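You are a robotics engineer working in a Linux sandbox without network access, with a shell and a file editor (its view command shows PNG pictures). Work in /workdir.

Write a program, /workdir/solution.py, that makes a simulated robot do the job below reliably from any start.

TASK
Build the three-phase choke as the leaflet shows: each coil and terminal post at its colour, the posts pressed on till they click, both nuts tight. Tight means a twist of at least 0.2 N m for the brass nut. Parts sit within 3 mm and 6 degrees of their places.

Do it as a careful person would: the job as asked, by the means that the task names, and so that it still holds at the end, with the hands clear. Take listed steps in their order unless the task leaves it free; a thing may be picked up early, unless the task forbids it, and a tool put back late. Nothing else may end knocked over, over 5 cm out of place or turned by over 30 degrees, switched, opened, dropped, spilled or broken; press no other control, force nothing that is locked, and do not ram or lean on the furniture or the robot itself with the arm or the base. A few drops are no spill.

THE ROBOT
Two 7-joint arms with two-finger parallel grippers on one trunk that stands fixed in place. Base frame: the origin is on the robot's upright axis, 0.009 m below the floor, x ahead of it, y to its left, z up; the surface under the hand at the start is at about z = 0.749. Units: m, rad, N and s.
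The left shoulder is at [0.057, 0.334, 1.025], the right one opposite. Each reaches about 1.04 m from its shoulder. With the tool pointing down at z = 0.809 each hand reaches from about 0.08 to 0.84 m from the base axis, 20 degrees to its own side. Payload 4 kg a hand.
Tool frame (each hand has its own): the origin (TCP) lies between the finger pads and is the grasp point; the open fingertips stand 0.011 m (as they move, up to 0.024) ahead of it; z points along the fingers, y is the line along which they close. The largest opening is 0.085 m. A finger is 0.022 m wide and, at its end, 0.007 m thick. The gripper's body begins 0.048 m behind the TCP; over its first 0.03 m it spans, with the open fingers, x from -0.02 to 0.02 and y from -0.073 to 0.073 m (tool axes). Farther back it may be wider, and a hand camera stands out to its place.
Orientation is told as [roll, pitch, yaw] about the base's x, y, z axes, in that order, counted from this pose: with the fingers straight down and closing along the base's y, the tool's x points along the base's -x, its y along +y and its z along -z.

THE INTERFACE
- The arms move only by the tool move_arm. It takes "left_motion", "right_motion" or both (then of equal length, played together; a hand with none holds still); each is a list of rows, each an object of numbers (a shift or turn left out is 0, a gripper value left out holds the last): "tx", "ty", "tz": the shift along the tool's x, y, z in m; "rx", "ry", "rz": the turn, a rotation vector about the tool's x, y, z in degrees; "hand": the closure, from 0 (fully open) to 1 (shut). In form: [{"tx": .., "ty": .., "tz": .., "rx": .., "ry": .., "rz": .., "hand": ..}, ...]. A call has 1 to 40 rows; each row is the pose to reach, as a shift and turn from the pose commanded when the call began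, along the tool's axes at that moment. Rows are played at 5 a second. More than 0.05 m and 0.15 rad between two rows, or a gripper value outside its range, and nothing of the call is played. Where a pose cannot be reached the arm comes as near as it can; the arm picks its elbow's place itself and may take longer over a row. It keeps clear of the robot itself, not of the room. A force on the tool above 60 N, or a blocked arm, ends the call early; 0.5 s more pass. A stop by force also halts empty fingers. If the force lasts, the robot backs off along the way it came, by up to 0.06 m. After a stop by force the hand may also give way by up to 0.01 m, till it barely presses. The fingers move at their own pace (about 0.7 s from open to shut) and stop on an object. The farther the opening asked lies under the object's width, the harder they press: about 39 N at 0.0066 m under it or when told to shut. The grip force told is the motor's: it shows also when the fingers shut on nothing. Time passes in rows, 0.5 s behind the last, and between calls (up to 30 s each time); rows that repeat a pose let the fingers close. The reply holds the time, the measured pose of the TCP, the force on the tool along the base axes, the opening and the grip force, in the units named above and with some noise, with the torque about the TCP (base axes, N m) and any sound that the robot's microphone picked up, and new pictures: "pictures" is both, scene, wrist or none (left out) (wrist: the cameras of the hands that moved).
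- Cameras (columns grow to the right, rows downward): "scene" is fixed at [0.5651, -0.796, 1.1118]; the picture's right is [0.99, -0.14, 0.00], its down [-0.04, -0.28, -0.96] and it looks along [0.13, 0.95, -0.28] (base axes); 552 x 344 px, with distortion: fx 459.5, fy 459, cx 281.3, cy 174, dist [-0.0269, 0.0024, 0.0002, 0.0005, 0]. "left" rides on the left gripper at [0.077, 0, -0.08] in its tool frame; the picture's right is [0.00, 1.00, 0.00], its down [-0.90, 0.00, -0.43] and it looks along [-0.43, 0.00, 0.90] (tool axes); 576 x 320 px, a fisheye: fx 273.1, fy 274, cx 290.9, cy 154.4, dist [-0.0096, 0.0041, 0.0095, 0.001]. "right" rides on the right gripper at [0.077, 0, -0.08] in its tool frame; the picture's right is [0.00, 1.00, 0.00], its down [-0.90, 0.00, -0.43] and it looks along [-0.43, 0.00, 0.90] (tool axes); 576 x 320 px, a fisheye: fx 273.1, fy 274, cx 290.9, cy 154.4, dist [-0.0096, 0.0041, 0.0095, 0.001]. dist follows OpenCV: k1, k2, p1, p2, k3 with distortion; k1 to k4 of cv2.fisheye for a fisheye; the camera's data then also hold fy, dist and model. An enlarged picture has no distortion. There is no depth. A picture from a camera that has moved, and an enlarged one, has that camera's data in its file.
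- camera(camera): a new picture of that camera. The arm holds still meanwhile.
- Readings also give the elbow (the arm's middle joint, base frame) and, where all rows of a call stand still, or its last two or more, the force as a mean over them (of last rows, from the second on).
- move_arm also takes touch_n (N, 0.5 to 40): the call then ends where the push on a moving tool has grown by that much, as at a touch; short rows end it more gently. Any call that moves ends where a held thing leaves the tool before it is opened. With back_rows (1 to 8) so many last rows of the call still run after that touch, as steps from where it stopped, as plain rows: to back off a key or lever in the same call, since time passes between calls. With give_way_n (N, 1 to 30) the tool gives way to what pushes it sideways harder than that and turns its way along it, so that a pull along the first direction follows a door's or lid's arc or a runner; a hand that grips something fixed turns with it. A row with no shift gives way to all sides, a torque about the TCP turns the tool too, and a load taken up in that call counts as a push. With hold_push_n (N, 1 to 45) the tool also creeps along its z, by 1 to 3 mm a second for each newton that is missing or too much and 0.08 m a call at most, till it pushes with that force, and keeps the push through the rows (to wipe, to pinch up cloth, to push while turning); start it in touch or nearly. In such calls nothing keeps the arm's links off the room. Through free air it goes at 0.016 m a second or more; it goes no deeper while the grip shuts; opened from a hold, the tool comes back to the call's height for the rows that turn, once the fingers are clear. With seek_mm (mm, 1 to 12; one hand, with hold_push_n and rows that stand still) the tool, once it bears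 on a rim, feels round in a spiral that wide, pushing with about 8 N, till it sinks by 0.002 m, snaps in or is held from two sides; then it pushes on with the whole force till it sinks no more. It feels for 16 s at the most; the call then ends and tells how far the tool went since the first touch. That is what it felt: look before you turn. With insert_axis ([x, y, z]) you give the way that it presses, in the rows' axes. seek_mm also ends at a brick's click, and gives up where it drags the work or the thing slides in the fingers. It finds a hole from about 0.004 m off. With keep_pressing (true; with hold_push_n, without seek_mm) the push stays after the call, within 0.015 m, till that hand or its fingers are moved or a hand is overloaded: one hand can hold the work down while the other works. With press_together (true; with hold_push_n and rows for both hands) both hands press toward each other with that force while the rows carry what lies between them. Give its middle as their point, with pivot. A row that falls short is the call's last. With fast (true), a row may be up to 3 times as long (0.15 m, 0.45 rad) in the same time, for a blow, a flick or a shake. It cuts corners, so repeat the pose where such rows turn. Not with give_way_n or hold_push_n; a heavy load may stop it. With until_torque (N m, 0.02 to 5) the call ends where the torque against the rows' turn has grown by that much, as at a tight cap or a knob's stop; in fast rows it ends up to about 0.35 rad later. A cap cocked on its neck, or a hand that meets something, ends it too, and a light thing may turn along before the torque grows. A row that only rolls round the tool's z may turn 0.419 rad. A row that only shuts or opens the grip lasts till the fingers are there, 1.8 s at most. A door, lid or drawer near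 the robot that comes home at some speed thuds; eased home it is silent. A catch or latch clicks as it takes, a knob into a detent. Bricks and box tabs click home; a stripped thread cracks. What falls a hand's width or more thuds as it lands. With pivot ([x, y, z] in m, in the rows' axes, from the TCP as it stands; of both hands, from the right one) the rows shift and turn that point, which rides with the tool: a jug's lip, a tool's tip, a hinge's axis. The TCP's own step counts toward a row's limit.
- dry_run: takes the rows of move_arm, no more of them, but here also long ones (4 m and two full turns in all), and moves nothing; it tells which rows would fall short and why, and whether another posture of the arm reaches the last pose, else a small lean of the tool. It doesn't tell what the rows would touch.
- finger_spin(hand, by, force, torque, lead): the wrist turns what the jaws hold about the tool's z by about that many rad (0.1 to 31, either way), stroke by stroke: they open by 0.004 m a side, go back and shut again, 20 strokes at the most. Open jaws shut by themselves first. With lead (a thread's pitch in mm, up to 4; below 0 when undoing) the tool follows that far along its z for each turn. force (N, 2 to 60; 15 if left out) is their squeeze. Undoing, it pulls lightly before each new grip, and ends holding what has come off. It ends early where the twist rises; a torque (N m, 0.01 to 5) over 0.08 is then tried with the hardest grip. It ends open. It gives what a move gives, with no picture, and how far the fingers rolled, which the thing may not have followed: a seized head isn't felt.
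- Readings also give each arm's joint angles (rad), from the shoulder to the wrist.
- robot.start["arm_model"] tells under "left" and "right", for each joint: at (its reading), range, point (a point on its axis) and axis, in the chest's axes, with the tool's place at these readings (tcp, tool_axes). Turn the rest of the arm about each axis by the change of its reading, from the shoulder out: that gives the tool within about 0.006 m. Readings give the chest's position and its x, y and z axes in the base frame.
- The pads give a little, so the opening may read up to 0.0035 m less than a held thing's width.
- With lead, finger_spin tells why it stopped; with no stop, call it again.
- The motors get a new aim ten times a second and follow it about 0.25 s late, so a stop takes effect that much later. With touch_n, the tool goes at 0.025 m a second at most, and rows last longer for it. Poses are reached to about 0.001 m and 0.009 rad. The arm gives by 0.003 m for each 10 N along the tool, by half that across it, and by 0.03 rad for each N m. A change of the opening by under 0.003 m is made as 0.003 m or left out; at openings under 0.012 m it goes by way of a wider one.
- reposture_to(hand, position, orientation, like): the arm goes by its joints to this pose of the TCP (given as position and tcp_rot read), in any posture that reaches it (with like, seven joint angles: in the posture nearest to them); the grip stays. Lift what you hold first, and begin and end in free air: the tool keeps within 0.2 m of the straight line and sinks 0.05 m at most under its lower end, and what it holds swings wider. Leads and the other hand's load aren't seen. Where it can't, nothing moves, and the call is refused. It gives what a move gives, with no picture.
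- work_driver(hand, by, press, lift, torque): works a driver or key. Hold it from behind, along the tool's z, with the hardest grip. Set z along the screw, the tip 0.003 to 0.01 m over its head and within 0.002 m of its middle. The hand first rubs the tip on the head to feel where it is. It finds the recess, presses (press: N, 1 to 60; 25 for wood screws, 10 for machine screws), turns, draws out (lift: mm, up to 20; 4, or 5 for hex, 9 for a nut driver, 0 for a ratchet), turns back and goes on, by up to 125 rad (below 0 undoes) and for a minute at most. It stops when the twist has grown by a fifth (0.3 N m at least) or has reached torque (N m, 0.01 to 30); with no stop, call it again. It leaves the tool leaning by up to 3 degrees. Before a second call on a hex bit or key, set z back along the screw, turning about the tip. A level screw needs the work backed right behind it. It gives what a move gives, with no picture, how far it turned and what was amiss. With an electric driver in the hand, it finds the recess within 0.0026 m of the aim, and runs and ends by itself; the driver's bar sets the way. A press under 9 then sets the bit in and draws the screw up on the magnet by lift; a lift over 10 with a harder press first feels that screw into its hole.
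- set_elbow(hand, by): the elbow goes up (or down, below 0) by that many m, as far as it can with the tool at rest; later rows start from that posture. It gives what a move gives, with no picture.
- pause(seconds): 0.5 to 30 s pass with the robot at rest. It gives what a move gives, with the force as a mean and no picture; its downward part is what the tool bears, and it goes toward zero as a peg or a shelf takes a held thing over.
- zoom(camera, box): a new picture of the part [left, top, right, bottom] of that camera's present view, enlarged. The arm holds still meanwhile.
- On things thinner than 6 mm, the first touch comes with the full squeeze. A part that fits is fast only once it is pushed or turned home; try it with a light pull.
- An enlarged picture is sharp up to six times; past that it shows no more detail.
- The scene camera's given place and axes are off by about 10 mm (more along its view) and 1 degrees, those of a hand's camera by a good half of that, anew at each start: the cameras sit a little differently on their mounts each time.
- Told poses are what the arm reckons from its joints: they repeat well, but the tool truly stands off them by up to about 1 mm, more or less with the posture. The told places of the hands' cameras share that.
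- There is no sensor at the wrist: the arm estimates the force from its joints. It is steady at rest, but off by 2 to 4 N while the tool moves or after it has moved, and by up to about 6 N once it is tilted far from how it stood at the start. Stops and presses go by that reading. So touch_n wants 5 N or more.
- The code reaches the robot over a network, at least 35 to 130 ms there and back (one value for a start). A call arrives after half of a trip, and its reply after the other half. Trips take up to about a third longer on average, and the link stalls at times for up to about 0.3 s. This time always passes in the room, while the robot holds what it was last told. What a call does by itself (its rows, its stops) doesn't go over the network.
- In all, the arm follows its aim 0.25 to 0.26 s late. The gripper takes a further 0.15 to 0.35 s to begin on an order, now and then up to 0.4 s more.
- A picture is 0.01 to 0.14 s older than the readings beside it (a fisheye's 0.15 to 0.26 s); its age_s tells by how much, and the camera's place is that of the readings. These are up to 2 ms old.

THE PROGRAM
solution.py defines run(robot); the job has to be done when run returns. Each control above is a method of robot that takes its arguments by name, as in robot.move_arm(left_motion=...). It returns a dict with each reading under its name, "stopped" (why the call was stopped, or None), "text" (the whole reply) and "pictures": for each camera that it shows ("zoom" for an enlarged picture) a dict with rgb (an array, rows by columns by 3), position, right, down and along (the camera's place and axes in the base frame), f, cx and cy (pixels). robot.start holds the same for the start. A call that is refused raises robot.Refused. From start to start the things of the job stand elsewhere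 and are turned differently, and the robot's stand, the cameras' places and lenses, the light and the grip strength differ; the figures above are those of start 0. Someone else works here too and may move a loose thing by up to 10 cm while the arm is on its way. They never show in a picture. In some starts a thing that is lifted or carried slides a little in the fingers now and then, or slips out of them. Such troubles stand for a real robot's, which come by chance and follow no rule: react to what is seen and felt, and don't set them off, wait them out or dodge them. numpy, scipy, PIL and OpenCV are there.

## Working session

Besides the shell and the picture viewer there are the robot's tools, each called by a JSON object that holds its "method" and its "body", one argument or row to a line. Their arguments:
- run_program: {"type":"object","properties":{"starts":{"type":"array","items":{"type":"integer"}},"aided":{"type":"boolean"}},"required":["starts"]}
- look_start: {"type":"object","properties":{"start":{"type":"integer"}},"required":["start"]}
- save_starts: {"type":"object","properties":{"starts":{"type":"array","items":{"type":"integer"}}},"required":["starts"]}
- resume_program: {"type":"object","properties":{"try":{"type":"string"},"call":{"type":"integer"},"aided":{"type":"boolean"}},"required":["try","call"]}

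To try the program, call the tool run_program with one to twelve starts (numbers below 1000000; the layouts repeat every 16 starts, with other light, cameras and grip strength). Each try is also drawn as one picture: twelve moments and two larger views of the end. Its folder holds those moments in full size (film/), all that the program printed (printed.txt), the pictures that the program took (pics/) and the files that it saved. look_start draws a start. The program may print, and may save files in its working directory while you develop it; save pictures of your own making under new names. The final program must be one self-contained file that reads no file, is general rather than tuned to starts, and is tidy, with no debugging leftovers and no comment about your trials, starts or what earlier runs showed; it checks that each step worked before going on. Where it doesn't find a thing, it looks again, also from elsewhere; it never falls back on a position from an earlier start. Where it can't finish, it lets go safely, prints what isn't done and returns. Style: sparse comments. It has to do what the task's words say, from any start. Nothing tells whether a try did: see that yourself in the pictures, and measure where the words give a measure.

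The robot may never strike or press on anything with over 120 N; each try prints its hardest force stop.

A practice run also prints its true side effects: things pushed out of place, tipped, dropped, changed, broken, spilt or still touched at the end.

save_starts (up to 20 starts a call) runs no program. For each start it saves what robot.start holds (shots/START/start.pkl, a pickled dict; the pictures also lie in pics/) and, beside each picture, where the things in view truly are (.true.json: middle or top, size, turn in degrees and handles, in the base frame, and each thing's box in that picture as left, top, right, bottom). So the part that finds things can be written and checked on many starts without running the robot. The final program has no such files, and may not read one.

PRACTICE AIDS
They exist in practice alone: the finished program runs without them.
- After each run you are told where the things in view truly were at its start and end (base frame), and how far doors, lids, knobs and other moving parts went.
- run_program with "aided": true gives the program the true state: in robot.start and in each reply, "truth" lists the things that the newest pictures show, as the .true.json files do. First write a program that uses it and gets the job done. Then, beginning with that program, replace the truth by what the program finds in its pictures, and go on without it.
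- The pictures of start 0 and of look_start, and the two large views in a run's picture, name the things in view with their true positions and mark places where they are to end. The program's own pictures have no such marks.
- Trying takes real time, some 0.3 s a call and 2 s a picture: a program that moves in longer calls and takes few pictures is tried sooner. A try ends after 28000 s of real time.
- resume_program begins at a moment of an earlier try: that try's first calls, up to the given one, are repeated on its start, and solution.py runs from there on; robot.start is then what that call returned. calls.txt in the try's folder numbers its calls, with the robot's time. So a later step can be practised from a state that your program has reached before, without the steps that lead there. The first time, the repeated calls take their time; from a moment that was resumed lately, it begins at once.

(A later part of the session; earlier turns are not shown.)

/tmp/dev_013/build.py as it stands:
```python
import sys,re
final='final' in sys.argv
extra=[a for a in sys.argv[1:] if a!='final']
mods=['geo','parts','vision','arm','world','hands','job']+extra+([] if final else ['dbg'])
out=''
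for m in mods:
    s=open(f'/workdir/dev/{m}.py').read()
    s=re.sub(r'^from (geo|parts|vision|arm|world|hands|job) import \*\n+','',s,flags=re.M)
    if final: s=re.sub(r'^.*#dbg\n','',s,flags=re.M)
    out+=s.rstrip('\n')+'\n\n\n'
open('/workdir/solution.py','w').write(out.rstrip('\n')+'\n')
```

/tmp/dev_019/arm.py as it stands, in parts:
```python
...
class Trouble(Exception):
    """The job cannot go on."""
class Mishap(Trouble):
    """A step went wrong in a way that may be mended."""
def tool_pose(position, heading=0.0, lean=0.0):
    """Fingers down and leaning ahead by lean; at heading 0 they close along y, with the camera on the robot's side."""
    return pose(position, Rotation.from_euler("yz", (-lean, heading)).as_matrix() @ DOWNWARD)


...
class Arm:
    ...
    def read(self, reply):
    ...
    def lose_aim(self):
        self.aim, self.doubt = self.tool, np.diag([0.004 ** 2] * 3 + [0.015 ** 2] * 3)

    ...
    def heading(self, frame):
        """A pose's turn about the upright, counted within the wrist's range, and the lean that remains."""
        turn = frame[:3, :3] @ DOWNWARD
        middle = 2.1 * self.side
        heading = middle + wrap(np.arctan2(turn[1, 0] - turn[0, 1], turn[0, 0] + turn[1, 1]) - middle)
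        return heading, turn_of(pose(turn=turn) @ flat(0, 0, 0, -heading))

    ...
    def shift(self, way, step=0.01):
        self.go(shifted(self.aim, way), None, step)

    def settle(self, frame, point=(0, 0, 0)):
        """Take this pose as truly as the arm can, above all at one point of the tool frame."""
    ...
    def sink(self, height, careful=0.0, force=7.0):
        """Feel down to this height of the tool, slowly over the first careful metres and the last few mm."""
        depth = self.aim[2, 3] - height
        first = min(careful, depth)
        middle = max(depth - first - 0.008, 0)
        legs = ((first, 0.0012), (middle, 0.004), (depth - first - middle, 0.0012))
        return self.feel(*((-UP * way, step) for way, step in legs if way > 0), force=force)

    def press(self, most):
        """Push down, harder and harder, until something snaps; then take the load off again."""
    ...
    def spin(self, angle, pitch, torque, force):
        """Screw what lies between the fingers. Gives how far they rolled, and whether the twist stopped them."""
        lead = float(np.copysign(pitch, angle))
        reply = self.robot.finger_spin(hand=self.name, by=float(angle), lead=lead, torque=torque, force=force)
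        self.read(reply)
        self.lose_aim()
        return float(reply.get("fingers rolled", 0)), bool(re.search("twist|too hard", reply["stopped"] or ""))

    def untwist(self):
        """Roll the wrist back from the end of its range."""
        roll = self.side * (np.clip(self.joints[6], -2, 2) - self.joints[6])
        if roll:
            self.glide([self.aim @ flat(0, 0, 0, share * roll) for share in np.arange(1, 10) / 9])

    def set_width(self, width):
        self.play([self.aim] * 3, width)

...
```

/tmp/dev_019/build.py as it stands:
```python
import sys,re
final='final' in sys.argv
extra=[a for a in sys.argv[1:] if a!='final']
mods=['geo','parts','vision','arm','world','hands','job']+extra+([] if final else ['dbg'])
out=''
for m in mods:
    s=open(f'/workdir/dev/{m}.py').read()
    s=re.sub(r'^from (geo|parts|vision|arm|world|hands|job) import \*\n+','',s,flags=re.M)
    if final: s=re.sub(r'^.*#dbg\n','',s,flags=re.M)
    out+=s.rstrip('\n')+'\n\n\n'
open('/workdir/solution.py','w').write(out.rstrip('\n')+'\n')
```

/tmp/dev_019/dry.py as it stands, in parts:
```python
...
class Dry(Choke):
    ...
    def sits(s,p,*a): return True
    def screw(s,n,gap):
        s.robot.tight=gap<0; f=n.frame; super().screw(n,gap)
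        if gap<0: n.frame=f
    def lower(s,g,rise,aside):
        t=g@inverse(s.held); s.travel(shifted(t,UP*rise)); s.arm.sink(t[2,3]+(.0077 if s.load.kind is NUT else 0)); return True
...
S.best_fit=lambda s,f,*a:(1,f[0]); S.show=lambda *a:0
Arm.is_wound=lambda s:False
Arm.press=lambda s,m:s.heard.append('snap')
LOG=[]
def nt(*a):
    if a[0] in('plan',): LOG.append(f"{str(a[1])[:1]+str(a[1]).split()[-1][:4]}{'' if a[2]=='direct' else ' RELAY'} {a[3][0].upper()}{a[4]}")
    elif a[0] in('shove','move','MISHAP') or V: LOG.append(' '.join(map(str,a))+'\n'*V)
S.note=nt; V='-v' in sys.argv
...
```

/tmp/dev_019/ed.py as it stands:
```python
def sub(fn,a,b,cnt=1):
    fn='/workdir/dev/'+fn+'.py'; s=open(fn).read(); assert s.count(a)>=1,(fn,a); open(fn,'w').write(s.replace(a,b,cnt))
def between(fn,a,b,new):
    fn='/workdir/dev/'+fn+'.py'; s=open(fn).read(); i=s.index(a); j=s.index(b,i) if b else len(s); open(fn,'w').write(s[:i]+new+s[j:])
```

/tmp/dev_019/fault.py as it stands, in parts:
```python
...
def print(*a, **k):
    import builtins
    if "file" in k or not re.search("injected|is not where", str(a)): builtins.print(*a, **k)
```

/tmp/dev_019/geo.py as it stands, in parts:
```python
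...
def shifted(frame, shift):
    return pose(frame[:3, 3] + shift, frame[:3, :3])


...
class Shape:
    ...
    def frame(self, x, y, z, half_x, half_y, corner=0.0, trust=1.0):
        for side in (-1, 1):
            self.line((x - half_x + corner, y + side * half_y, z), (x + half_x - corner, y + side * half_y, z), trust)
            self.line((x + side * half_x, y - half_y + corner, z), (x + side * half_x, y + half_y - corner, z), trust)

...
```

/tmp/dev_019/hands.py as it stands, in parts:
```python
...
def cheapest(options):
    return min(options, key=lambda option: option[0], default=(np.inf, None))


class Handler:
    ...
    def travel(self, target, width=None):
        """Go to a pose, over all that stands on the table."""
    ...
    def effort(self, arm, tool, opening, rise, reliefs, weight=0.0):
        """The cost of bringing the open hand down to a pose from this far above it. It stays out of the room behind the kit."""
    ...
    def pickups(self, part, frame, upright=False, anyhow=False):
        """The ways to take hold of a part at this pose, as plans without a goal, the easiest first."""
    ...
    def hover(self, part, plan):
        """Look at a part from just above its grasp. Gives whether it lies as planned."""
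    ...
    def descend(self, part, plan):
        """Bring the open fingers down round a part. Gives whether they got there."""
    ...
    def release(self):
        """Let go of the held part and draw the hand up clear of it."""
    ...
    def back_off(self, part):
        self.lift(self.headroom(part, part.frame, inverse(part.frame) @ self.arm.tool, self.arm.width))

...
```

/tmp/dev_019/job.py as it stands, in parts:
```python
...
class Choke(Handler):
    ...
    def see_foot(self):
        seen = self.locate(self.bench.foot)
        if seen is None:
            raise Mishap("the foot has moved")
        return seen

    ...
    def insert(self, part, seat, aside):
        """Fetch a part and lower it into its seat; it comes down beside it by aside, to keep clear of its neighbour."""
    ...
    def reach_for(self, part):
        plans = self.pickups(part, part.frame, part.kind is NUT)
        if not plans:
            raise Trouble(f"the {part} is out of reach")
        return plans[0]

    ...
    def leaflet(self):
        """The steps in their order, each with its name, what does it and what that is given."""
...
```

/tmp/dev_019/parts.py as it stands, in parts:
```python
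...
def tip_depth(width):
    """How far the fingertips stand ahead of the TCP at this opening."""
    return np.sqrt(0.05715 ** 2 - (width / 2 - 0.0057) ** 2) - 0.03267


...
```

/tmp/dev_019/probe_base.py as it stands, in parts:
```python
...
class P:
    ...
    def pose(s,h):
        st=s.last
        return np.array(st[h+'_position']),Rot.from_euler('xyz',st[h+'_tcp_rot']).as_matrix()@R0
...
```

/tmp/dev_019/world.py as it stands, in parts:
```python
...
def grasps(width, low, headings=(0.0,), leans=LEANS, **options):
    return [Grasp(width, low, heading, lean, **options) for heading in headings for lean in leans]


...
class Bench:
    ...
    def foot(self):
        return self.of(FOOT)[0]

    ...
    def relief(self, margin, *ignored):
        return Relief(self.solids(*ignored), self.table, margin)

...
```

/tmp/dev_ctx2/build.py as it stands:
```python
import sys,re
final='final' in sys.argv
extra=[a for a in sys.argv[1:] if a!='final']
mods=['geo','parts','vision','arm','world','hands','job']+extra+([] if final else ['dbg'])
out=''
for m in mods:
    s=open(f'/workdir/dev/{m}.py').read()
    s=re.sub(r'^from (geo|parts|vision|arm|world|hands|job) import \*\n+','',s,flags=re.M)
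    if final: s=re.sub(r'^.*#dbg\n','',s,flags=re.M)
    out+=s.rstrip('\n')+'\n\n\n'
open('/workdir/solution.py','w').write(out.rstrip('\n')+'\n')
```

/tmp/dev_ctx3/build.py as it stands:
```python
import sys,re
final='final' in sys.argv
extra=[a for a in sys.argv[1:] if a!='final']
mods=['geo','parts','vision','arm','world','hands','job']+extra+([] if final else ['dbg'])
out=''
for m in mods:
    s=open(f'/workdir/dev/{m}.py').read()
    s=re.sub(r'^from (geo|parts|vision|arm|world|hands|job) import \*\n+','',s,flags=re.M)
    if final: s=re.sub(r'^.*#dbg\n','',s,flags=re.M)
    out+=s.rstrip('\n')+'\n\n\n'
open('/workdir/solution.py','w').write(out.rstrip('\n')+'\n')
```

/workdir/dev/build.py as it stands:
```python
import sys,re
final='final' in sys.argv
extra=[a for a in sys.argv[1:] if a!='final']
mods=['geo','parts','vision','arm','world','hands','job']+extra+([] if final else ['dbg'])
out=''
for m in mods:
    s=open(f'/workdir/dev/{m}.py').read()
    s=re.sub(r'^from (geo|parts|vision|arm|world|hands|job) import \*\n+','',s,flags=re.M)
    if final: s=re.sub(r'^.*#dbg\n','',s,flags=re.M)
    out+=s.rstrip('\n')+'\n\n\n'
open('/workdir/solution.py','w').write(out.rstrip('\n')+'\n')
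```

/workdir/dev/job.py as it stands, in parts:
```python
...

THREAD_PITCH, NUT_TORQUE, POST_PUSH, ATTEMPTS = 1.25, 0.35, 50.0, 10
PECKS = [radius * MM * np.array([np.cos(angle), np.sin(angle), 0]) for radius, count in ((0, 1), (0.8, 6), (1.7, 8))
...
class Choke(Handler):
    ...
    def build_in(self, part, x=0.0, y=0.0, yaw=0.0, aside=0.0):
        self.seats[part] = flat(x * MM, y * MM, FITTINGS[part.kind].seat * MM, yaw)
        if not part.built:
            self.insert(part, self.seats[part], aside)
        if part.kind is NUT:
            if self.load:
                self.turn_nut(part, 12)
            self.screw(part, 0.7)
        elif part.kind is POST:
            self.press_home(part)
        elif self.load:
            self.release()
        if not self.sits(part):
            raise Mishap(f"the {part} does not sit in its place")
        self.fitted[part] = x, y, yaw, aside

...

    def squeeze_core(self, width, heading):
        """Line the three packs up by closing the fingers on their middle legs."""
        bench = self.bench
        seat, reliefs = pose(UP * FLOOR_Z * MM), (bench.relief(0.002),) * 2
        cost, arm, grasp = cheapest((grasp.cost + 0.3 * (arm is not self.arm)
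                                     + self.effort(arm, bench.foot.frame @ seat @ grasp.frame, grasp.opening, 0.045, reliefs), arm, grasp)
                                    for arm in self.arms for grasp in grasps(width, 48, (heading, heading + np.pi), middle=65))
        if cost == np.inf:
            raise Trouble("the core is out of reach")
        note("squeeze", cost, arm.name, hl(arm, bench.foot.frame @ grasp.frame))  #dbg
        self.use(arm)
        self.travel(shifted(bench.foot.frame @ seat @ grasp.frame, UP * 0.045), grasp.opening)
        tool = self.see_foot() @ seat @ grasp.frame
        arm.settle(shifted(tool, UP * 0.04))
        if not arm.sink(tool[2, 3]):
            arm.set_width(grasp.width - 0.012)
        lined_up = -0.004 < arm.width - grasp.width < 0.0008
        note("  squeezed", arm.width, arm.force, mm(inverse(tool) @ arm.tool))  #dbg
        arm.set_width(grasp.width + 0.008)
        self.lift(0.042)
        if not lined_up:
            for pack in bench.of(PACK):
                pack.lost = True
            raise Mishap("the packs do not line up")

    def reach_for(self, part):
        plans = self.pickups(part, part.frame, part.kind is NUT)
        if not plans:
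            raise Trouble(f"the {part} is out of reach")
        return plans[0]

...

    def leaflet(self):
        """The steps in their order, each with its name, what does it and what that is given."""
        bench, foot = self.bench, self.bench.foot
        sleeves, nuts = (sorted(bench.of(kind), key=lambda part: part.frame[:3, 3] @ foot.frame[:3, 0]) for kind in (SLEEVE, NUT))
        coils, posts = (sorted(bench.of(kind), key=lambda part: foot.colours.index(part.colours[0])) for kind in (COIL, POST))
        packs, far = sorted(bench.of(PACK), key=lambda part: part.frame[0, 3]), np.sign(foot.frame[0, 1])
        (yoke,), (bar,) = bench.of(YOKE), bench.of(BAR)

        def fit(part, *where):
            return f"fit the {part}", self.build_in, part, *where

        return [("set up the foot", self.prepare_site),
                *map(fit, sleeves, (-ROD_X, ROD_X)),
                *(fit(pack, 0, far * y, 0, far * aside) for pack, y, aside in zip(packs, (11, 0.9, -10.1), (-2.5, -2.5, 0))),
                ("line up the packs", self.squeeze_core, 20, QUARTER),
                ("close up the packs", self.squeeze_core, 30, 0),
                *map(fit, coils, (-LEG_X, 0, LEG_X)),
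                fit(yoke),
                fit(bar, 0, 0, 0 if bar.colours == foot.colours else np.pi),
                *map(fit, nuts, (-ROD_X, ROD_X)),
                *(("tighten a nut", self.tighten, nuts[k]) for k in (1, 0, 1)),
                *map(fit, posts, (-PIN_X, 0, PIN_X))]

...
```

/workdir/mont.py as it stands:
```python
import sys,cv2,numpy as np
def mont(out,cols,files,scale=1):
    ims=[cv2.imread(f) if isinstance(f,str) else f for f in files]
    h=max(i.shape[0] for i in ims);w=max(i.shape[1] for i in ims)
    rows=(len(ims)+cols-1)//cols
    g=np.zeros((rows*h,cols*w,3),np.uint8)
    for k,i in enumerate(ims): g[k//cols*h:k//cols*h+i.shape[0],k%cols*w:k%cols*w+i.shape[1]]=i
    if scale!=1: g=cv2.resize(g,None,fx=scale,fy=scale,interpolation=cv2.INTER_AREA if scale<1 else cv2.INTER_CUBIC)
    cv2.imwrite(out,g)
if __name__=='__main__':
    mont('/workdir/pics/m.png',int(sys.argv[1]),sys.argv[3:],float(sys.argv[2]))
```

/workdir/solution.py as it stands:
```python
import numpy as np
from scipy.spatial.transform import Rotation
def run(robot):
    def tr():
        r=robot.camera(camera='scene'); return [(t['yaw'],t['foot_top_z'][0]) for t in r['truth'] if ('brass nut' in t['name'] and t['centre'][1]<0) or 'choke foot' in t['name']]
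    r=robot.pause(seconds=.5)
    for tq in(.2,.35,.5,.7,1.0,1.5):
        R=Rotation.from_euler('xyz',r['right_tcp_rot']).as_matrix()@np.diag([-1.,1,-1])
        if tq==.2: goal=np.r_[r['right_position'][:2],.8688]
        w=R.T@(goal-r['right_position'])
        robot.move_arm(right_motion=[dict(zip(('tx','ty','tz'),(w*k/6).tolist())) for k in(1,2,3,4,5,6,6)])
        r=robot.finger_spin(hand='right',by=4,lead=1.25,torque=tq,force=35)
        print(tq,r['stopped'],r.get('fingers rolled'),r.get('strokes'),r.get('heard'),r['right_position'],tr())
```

```bash
cd /workdir && sed -n '/^def post_shape/,/^def rod_top/p' dev/parts.py | head -20; sed -n '/^def tip_depth/,$p' dev/parts.py; python3 - <<'E'
import re,glob
for f in sorted(glob.glob('/workdir/runs/01[69]_*/log.txt')):
    L=open(f).read().split('\n'); o=[]
    for i,l in enumerate(L):
        if ' press [' in l and (' press [' not in L[i+1] and ' press [' not in L[i+2]):
            v=[float(x) for x in re.findall(r'-?\d+\.\d*',l.split('press')[1])]
            o.append(f"{v[-1]:.0f}/{-v[5]:.1f}")
    print(*o,end=' || ')
E
python3 mont.py 3 0.6 runs/019_start18/f0462* runs/019_start18/f0484* runs/019_start18/f0500*
```

```text
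def post_shape(on_disc=False):
    shape = Shape(1.0)
    if on_disc:
        shape.ring(0, 0.15, 13)
    shape.drum(0, 0.5, 18.25, 10.03)
    shape.drum(0, 18, 19.9, 8.7, 0)
    shape.drum(0, 20, 27.5, 2.52, 0.7)
    shape.drum(0, 27, 30, 1.5, 0)
    for z, radius, trust in ((0.5, 10.03, 1), (18.25, 10, 0.7), (20.07, 8.8, 0.6)):
        shape.ring(0, z, radius, trust)
    shape.patch([(r * np.cos(a / 2), r * np.sin(a / 2), z) for a in range(13) for r, z in ((10, 6), (10, 14), (6.5, 20))])
    return shape


def rod_top_shape():
def tip_depth(width):
    """How far the fingertips stand ahead of the TCP at this opening."""
    return np.sqrt(0.05715 ** 2 - (width / 2 - 0.0057) ** 2) - 0.03267


def pads_shape(width):
    """The outline that the two finger pads show to the hand's own camera."""
    shape = Shape(1.2)
    tip, corner = tip_depth(width) / MM, 5.07
    for side in (-1, 1):
        y = side * (width / MM + 0.15) / 2
        shape.line((-11, y, tip - 36.5), (-11, y, tip - corner))
        shape.line((corner - 11, y, tip), (11 - corner, y, tip))
        for way, first in ((-1, 5), (1, 50)):
            angle = np.radians(np.arange(first, 90, 12.0))
            cos, sin = np.cos(angle), np.sin(angle)
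            shape.add(np.c_[way * (11 - corner + corner * cos), 0 * cos + y, tip - corner + corner * sin],
                      np.c_[-way * sin, 0 * cos, cos], 1.0)
        angle = np.arctan2(65, 77 + tip)
        x, z = 11 - corner + corner * np.cos(angle), tip - corner + corner * np.sin(angle)
        shape.line((x, y + side * 1.5, z), (x, y + side * 6, z))
        shape.line((11, y + side * 6.55, tip - corner - 4), (11, y + side * 6.55, tip - corner))
        shape.line((-11, y + side * 0.7, tip - 37.5), (-11, y + side * 3.5, tip - 37.5))
    return shape


@lru_cache(None)
def hand_shape(width, camera=False):
    """Boxes round the fingers and the gripper's body, in the tool frame."""
    shape = Shape()
    tip, gap = tip_depth(width) / MM, width / MM / 2
    for side in (-1, 1):
        shape.box(0, side * (gap + 3.5), tip - 38, tip, 11, 3.5)
        shape.box(0, side * (gap + 9), tip - 20, tip - 5, 7.5, 3)
        shape.box(0, side * (gap + 11), tip - 40, tip - 20, 7.5, 5)
        shape.box(0, side * (gap + 12), tip - 55, tip - 37, 19.5, 11)
        shape.box(0, side * (gap + 16), -50, tip - 49, 19.5, 17)
    shape.box(0, 0, -90, -48, 20, 58 + 0.36 * gap)
    if camera:
        shape.box(83, 0, -118, -80, 19, 14)
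    shape.box(0, 0, -118, -88, 53, 12)
    shape.drum(0, -135, -72, 39, 0)
    shape.drum(0, -300, -135, 55, 0)
    return shape


def hand_points(width):
    return hand_shape(round(width, 3), True).skin
27/5.3 22/1.5 22/1.1 || 16/1.5 16/1.0 27/1.4 || 20/1.4 23/0.4 20/1.4 || 22/1.3 17/1.3 18/1.3 || 22/5.8 16/1.3 17/1.2 || 22/1.3 16/1.1 27/5.4 || 18/1.4 15/1.3 13/-3.9 ||  || 19/-0.2 20/1.2 18/2.2 || 24/2.0 18/1.3 1/5.9 45/6.4 44/6.1 || 30/1.5 23/1.1 28/1.6 || 22/4.5 21/1.5 26/4.8 || 22/3.4 29/5.9 22/6.0 || 18/1.3 22/2.0 27/5.4 || 16/1.1 19/-1.6 15/1.6 || 25/2.8 15/1.2 12/-4.3 || 25/1.5 6/-4.5 17/1.0 || 21/1.5 16/1.3 28/1.3 || 
```

View /workdir/pics/m.png

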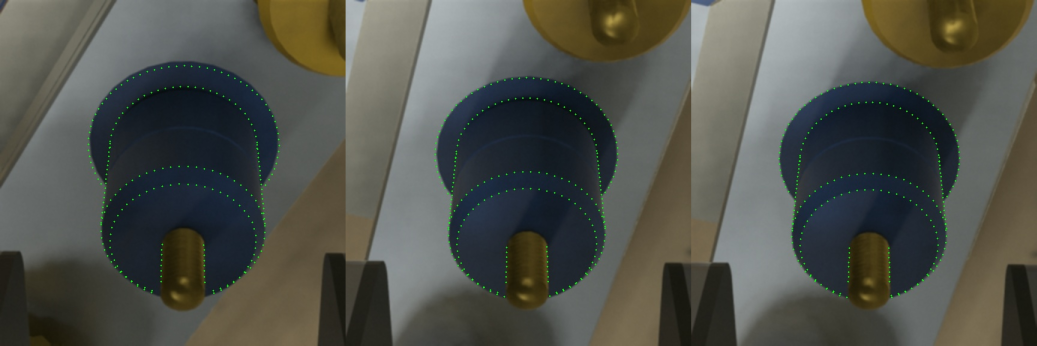

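```bash
cd /workdir && grep -oh "'heard': '[^']*'" runs/*/log.txt | sort | uniq -c; for f in runs/01[69]*/log.txt; do grep -c snap $f; done | tr '\n' ' '; python3 dev/build.py; cat >> solution.py <<'E'

def run(robot):
    global note
    note=lambda *a: 'settle' in a[0] or print(*a)
    s=dict(robot.start); r=robot.camera(camera='left'); p=robot.pause(seconds=.5)
    arm=Arm.__new__(Arm); arm.robot,arm.name,arm.side=robot,'left',1; arm.shoulder=np.array([.06,.33,1.025]); arm.heard,arm.barred=[],[]; arm.read(p); arm.lose_aim()
    h=arm.heading(arm.tool)[0]
    tool=tool_pose((.5918,-.0446,.8594+.025),-0.6,0.1)@pose((-.006,0,.005-tip_depth(.008)))
    arm.go(shifted(tool,UP*.025),.008); arm.settle(shifted(tool,UP*.02),(0,0,.02)); print(arm.width)
    print(arm.sink(tool[2,3]),(arm.tool-tool)[:3,3]); arm.press(50); print(arm.heard,arm.width); arm.shift(UP*.03); print(arm.heard)
E
```

```text
      2 'heard': 'pop'
     84 'heard': 'snap'
     11 'heard': 'thud'
3 3 3 3 3 3 3 0 3 4 3 3 3 3 3 3 3 3 
```

{"method": "resume_program", "body": {
  "try": "019_start18",
  "call": 462
}}

```text
start 18: the program crashed; ended at 1269 s after 3 calls; force stops 0; side effects: none; picture: runs/022_start18/film.png
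truly, at the start (base frame, m): choke foot middle [0.591, -0.009, 0.812], turned -90.0 degrees; lamination pack middle [0.679, 0.197, 0.795], turned -91.0 degrees; lamination pack middle [0.723, 0.197, 0.795], turned -91.0 degrees; lamination pack middle [0.767, 0.196, 0.795], turned -91.0 degrees; red coil middle [0.419, -0.152, 0.777], turned -99.0 degrees; yellow coil middle [0.547, -0.165, 0.777], turned -65.0 degrees; blue coil middle [0.641, -0.191, 0.777], turned -78.0 degrees; yoke pack middle [0.724, -0.208, 0.759], turned -101.0 degrees; clamp bar middle [0.487, 0.008, 0.759], turned -90.0 degrees; insulating sleeve middle [0.685, 0.023, 0.804], turned -65.0 degrees; insulating sleeve middle [0.707, -0.024, 0.804], turned -65.0 degrees; red terminal post middle [0.62, 0.125, 0.764], turned -98.0 degrees; yellow terminal post middle [0.528, 0.199, 0.764], turned -92.0 degrees; blue terminal post middle [0.428, 0.204, 0.764], turned -58.0 degrees; brass nut middle [0.608, 0.173, 0.757], turned -60.0 degrees; brass nut middle [0.479, 0.152, 0.757], turned -123.0 degrees
truly, at the end (base frame, m): choke foot middle [0.592, -0.01, 0.812], turned -90.0 degrees; lamination pack middle [0.582, -0.01, 0.794], turned -90.0 degrees; red coil middle [0.592, 0.04, 0.802], turned -90.0 degrees; yellow coil middle [0.592, -0.009, 0.802], turned -90.0 degrees; blue coil middle [0.592, -0.059, 0.802], turned -90.0 degrees; yoke pack middle [0.592, -0.009, 0.844], turned -90.0 degrees; clamp bar middle [0.592, -0.009, 0.855], turned -90.0 degrees; insulating sleeve middle [0.591, 0.076, 0.803], turned -95.0 degrees; insulating sleeve middle [0.591, -0.095, 0.803], turned -124.0 degrees; red terminal post middle [0.592, 0.027, 0.873], turned -67.0 degrees; yellow terminal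 post middle [0.592, -0.009, 0.873], turned -32.0 degrees; blue terminal post middle [0.593, -0.045, 0.874], turned -3.0 degrees; brass nut middle [0.591, 0.075, 0.865], turned -162.0 degrees; brass nut middle [0.592, -0.095, 0.865], turned 114.0 degrees; sleeve block middle [0.696, -0.001, 0.761], turned -65.0 degrees; leaflet middle [0.892, -0.035, 0.881], turned -92.0 degrees
Traceback (most recent call last):
  File "solution.py", line 2190, in run
    arm.go(shifted(tool,UP*.025),.008); arm.settle(shifted(tool,UP*.02),(0,0,.02)); print(arm.width)
    ~~~~~~^^^^^^^^^^^^^^^^^^^^^^^^^^^^
  File "solution.py", line 782, in go
    self.glide(self.between(self.aim, frame, step), width)
    ~~~~~~~~~~^^^^^^^^^^^^^^^^^^^^^^^^^^^^^^^^^^^^^^^^^^^^
  File "solution.py", line 778, in glide
    raise Mishap(f"the {self.name} arm stopped: {stop}")
<run_path>.Mishap: the left arm stopped: out of reach
```

```bash
cd /workdir && sed -i "s/arm.robot,arm.name,arm.side=robot,'left',1; arm.shoulder=np.array(\[.06,.33,1.025\])/n='left' if p['left_position'][0]>.5 else 'right'; arm.robot,arm.name,arm.side=robot,n,(1 if n=='left' else -1); arm.shoulder=np.array([.06,.33*arm.side,1.025])/; s/.8594+.025),-0.6,0.1)/.8594+.025),h,0.1)/" solution.py
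```

```text
(no output)
```

{"method": "resume_program", "body": {
  "try": "019_start18",
  "call": 462
}}

```text
start 18: the program ran to its end; ended at 1282 s after 13 calls; force stops 0; side effects: none; picture: runs/023_start18/film.png
truly, at the start (base frame, m): choke foot middle [0.591, -0.009, 0.812], turned -90.0 degrees; lamination pack middle [0.679, 0.197, 0.795], turned -91.0 degrees; lamination pack middle [0.723, 0.197, 0.795], turned -91.0 degrees; lamination pack middle [0.767, 0.196, 0.795], turned -91.0 degrees; red coil middle [0.419, -0.152, 0.777], turned -99.0 degrees; yellow coil middle [0.547, -0.165, 0.777], turned -65.0 degrees; blue coil middle [0.641, -0.191, 0.777], turned -78.0 degrees; yoke pack middle [0.724, -0.208, 0.759], turned -101.0 degrees; clamp bar middle [0.487, 0.008, 0.759], turned -90.0 degrees; insulating sleeve middle [0.685, 0.023, 0.804], turned -65.0 degrees; insulating sleeve middle [0.707, -0.024, 0.804], turned -65.0 degrees; red terminal post middle [0.62, 0.125, 0.764], turned -98.0 degrees; yellow terminal post middle [0.528, 0.199, 0.764], turned -92.0 degrees; blue terminal post middle [0.428, 0.204, 0.764], turned -58.0 degrees; brass nut middle [0.608, 0.173, 0.757], turned -60.0 degrees; brass nut middle [0.479, 0.152, 0.757], turned -123.0 degrees
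truly, at the end (base frame, m): choke foot middle [0.592, -0.009, 0.812], turned -90.0 degrees; lamination pack middle [0.582, -0.01, 0.794], turned -90.0 degrees; red coil middle [0.592, 0.04, 0.802], turned -90.0 degrees; yellow coil middle [0.592, -0.009, 0.802], turned -90.0 degrees; blue coil middle [0.592, -0.059, 0.802], turned -90.0 degrees; yoke pack middle [0.592, -0.009, 0.844], turned -90.0 degrees; clamp bar middle [0.592, -0.009, 0.855], turned -90.0 degrees; insulating sleeve middle [0.591, 0.076, 0.803], turned -95.0 degrees; insulating sleeve middle [0.591, -0.095, 0.803], turned -124.0 degrees; red terminal post middle [0.592, 0.027, 0.873], turned -67.0 degrees; yellow terminal post middle [0.592, -0.009, 0.873], turned -32.0 degrees; blue terminal post middle [0.592, -0.045, 0.873], turned -3.0 degrees; brass nut middle [0.591, 0.076, 0.865], turned -162.0 degrees; brass nut middle [0.592, -0.094, 0.865], turned 114.0 degrees; sleeve block middle [0.696, -0.001, 0.761], turned -65.0 degrees; leaflet middle [0.892, -0.035, 0.881], turned -92.0 degrees
0.009
False [ 0.0005  0.0001 -0.0001]
    press [ 0.   0.  -4.8] [ 0.8  0.2 -0.5] [ 1.  -0.2  5.5]
    press [ 0.2 -0.  -9.6] [ 0.9  0.7 -0.7] [-1.5 -1.3 12.2]
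    press [ -0.1  -0.3 -14.4] [ 0.1  1.5 -1.8] [-3.  -1.  17.6]
    press [ -0.7  -0.5 -19.2] [ 1.4  1.4 -1.8] [-2.4 -2.2 20. ]
    ease [ 1.4  1.4 -1.8] [ 1.4  1.6 -1.5] [-2.2 -1.3 -1.4]
['snap'] 0.0082
['snap']
```

```bash
cd /workdir && python3 - <<'E'
import sys; sys.path.insert(0,'dev')
from ed import *
between('job',"    def squeeze_core(self","        arm.settle(shifted(tool, UP * 0.04))",'''    def easiest(self, frame, holds, width, opening, *ignored):
        """A plan for the easiest of these (cost, tool pose) on something that stays where it is."""
        reliefs = (self.bench.relief(0.002, *ignored),) * 2
        plan = cheapest(Plan(cost + 0.3 * (arm is not self.arm) + self.effort(arm, frame @ hold, opening, 0.045, reliefs),
                             arm, width, opening, hold, frame, frame) for arm in self.arms for cost, hold in holds)
        if plan.cost == np.inf:
            raise Trouble("the choke is out of reach")
        note("easiest", round(plan.cost, 2), plan.arm.name, hl(plan.arm, frame @ plan.hold))  #dbg
        return plan

    def squeeze_core(self, width, heading):
        """Line the three packs up by closing the fingers on their middle legs."""
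        bench, seat = self.bench, pose(UP * FLOOR_Z * MM)
        holds = [(grasp.cost, seat @ grasp.frame) for grasp in grasps(width, 48, (heading, heading + np.pi), middle=65)]
        plan = self.easiest(bench.foot.frame, holds, width * MM, (width + 12) * MM)
        arm = plan.arm
        self.use(arm)
        self.travel(shifted(plan.start @ plan.hold, UP * 0.045), plan.opening)
        tool = self.see_foot() @ plan.hold
''')
sub('job',"arm.set_width(grasp.width - 0.012)","arm.set_width(plan.width - 0.012)")
sub('job',"arm.width - grasp.width < 0.0008","arm.width - plan.width < 0.0008")
sub('job',"arm.set_width(grasp.width + 0.008)","arm.set_width(plan.width + 0.008)")
between('job',"    def reach_for(self","    def leaflet(",'''    def reach_for(self, nut):
        """Bring the open hand over a nut on its rod. Gives the plan to grasp it and the gap under it in mm."""
        for _ in range(3):
            plans = self.pickups(nut, nut.frame, upright=True)
            if plans and self.hover(nut, plans[0]):
                note("  nut height", round((nut.frame[2, 3] - self.bench.table) / MM - BAR_Z, 2))  #dbg
                return plans[0], (nut.frame[2, 3] - self.bench.table) / MM - BAR_Z
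        raise Trouble("a nut is out of reach")

    def turn_nut(self, nut, depth, torque=NUT_TORQUES[0], force=15):
        """With the fingers round a nut, screw it down by so many mm. Gives whether the twist rose to this torque."""
        self.load, per_mm = None, 2 * np.pi / THREAD_PITCH
        rolled, tight = self.arm.spin(min(depth * per_mm, 31), THREAD_PITCH, torque, force)
        note("  spun", round(depth, 1), rolled, tight, torque, hl(self.arm, self.arm.tool), np.round((self.arm.tool - nut.frame)[:3, 3] * 1e3, 1))  #dbg
        nut.frame = shifted(nut.frame, -UP * np.copysign(rolled, depth) / per_mm * MM)
        self.back_off(nut)
        self.arm.untwist()
        return tight

    def run_down(self, nut):
        """Turn a nut until it stands just over its seat. One that jams higher up is turned back."""
        jammed = False
        for _ in range(14):
            plan, gap = self.reach_for(nut)
            if gap < (2 if jammed else 1.1):
                return
            if self.descend(nut, plan):
                jammed = self.turn_nut(nut, *((-2, 0.7, 35) if jammed else (gap - 0.7,))) and not jammed
        raise Trouble("a nut does not run on its thread")

    def tighten(self, nut):
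        """Where the fingers slip round the nut before they reach one torque, ask for the next."""
        for torque in NUT_TORQUES:
            plan, gap = self.reach_for(nut)
            if self.descend(nut, plan) and self.turn_nut(nut, max(gap, 0) + 1.8, torque, 35):
                return
        raise Trouble("a nut does not come tight")

    def press_posts(self):
        """Push on the posts' shoulders, the newest first, until as many have clicked as are fitted."""
        posts = [part for part in reversed(self.seats) if part.kind is POST and part.built]
        holds = [(2 * lean, tool_pose((0, 0, 0.025), k * np.pi / 6, lean) @ pose((-0.006 * bool(lean), 0, 0.005 - tip_depth(0.008))))
                 for k in range(12) for lean in (0, 0.1, 0.2, 0.3)]
        for post in posts[:1] + posts * 2:
            plan = self.easiest(post.frame, holds, 0.003, 0.008, post)
            if self.hover(post, plan) and self.descend(post, plan):
                self.arm.press(POST_PUSH)
                self.back_off(post)
            if sum(arm.heard.count("snap") - arm.heard.count("pop") for arm in self.arms) >= len(posts):
                return
        if any(post.frame[2, 3] - self.bench.table > (BAR_Z + 0.8) * MM for post in posts):
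            raise Trouble("a post does not click")
        print("A post sits home, but its click was not heard.")

''')
sub('job','THREAD_PITCH, NUT_TORQUE, POST_PUSH, ATTEMPTS = 1.25, 0.35, 50.0, 10','THREAD_PITCH, POST_PUSH, ATTEMPTS = 1.25, 47.0, 10\nNUT_TORQUES = (0.35, 0.3, 0.26, 0.24, 0.22, 0.22)')
between('job',"        if part.kind is NUT:\n            if self.load:","        self.fitted[part]",'''        if self.load and part.kind is NUT:
            self.turn_nut(part, 2.4)
        elif self.load:
            self.release()
        if part.kind is NUT:
            self.run_down(part)
        elif part.kind is POST and self.sits(part, 2):
            self.press_posts()
        if not self.sits(part):
            raise Mishap(f"the {part} does not sit in its place")
''')
E
python3 - <<'E'
s=open('/workdir/dev/dry.py').read()
a=s.index("    def screw(s"); b=s.index("    def lower(s")
s=s[:a]+"""    def tighten(s,n):
        s.robot.tight=1; f=n.frame; super().tighten(n); n.frame=f; s.robot.tight=0
"""+s[b:]
s=s.replace("Arm.is_wound=lambda s:False","Arm.is_wound=lambda s:False\nArm.untwist=lambda s:None").replace("('shove','move','MISHAP')","('shove','move','MISHAP','easiest')")
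open('/workdir/dev/dry.py','w').write(s)
E
python3 dev/build.py; export OMP_NUM_THREADS=1 OPENBLAS_NUM_THREADS=1; (python3 dev/dry.py 0 3| sed 's/.*cbar//' & python3 dev/dry.py 1 13 | sed 's/.*cbar//'; wait); grep -B3 -A2 "^\[529" runs/019_start0/log.txt | grep -c posture;  grep "posture left" runs/019_start0/log.txt | sed 's/  */ /g' | awk -F'[][ ]' '$2>370 && $2<535' | cut -c1-80
```

```text
 R1.19 | nnut L0.56 | nnut RELAY L0.08 | nnut R0.58 | rpost R0.91 | easiest 0.78 left (h-0.02 l0.20) | ypost L0.79 | easiest 0.6 left (h-0.02 l0.30) | bpost L0.85 | easiest 0.72 left (h-0.02 l0.30)
 R0.5 | nnut L0.1 | nnut RELAY L0.76 | nnut R0.1 | rpost R0.16 | easiest 0.25 right (h0.17 l0.10) | ypost R0.23 | easiest 0.2 right (h0.17 l0.10) | bpost R0.08 | easiest 0.08 right (h0.17 l0.00)
 R0.8 | nnut L0.35 | nnut R0.48 | rpost R0.34 | easiest 0.41 right (h0.03 l0.20) | ypost R0.71 | easiest 0.4 right (h0.03 l0.20) | bpost R0.38 | easiest 0.21 right (h0.03 l0.10)
 L0.64 | nnut L0.0 | nnut L0.41 | rpost L0.13 | easiest 0.2 left (h0.05 l0.10) | ypost L0.27 | easiest 0.21 left (h0.32 l0.10) | bpost L0.35 | easiest 0.22 left (h-0.21 l0.10)
3
[401 997s] posture left [ 0.3 1.1 -0.3 0.4 0.3 1.6 2.7] [0. 0. 0.]
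[416 1027s] posture left [ 0.5 1.1 -0.4 0.8 0.4 1.2 2.6] [0. 0. 0.]
[470 1158s] posture left [1.1 1.3 0.2 0.8 0.6 1.4 1.1] [0. 0. 0.]
[531 1443s] posture left [ 3.1 -1.2 1.7 0.8 1.2 1.7 2.4] [0. 0. 0.]
[533 1454s] posture left [-0.6 0.5 -1. 1.4 0.4 1.4 2.8] [0. 0. 0.]
```

```bash
cd /workdir && ls && wc -l dev/*.py solution.py
```

```text
dev
dry.sh
lg.sh
mont.py
odd.py
pics
runs
shots
solution.py
start0
   274 dev/arm.py
    11 dev/build.py
    28 dev/cases.py
    36 dev/dbg.py
    70 dev/dry.py
     4 dev/ed.py
    31 dev/fault.py
    20 dev/fuzz.py
   187 dev/geo.py
   550 dev/hands.py
   352 dev/job.py
    40 dev/m1.py
    45 dev/m2.py
    17 dev/m3.py
    22 dev/m4.py
    54 dev/m5.py
    67 dev/meas.py
    85 dev/off.py
    18 dev/p_survey.py
   226 dev/parts.py
    42 dev/probe_base.py
    31 dev/srch.py
   250 dev/vision.py
   321 dev/world.py
  2198 solution.py
  4979 total
```

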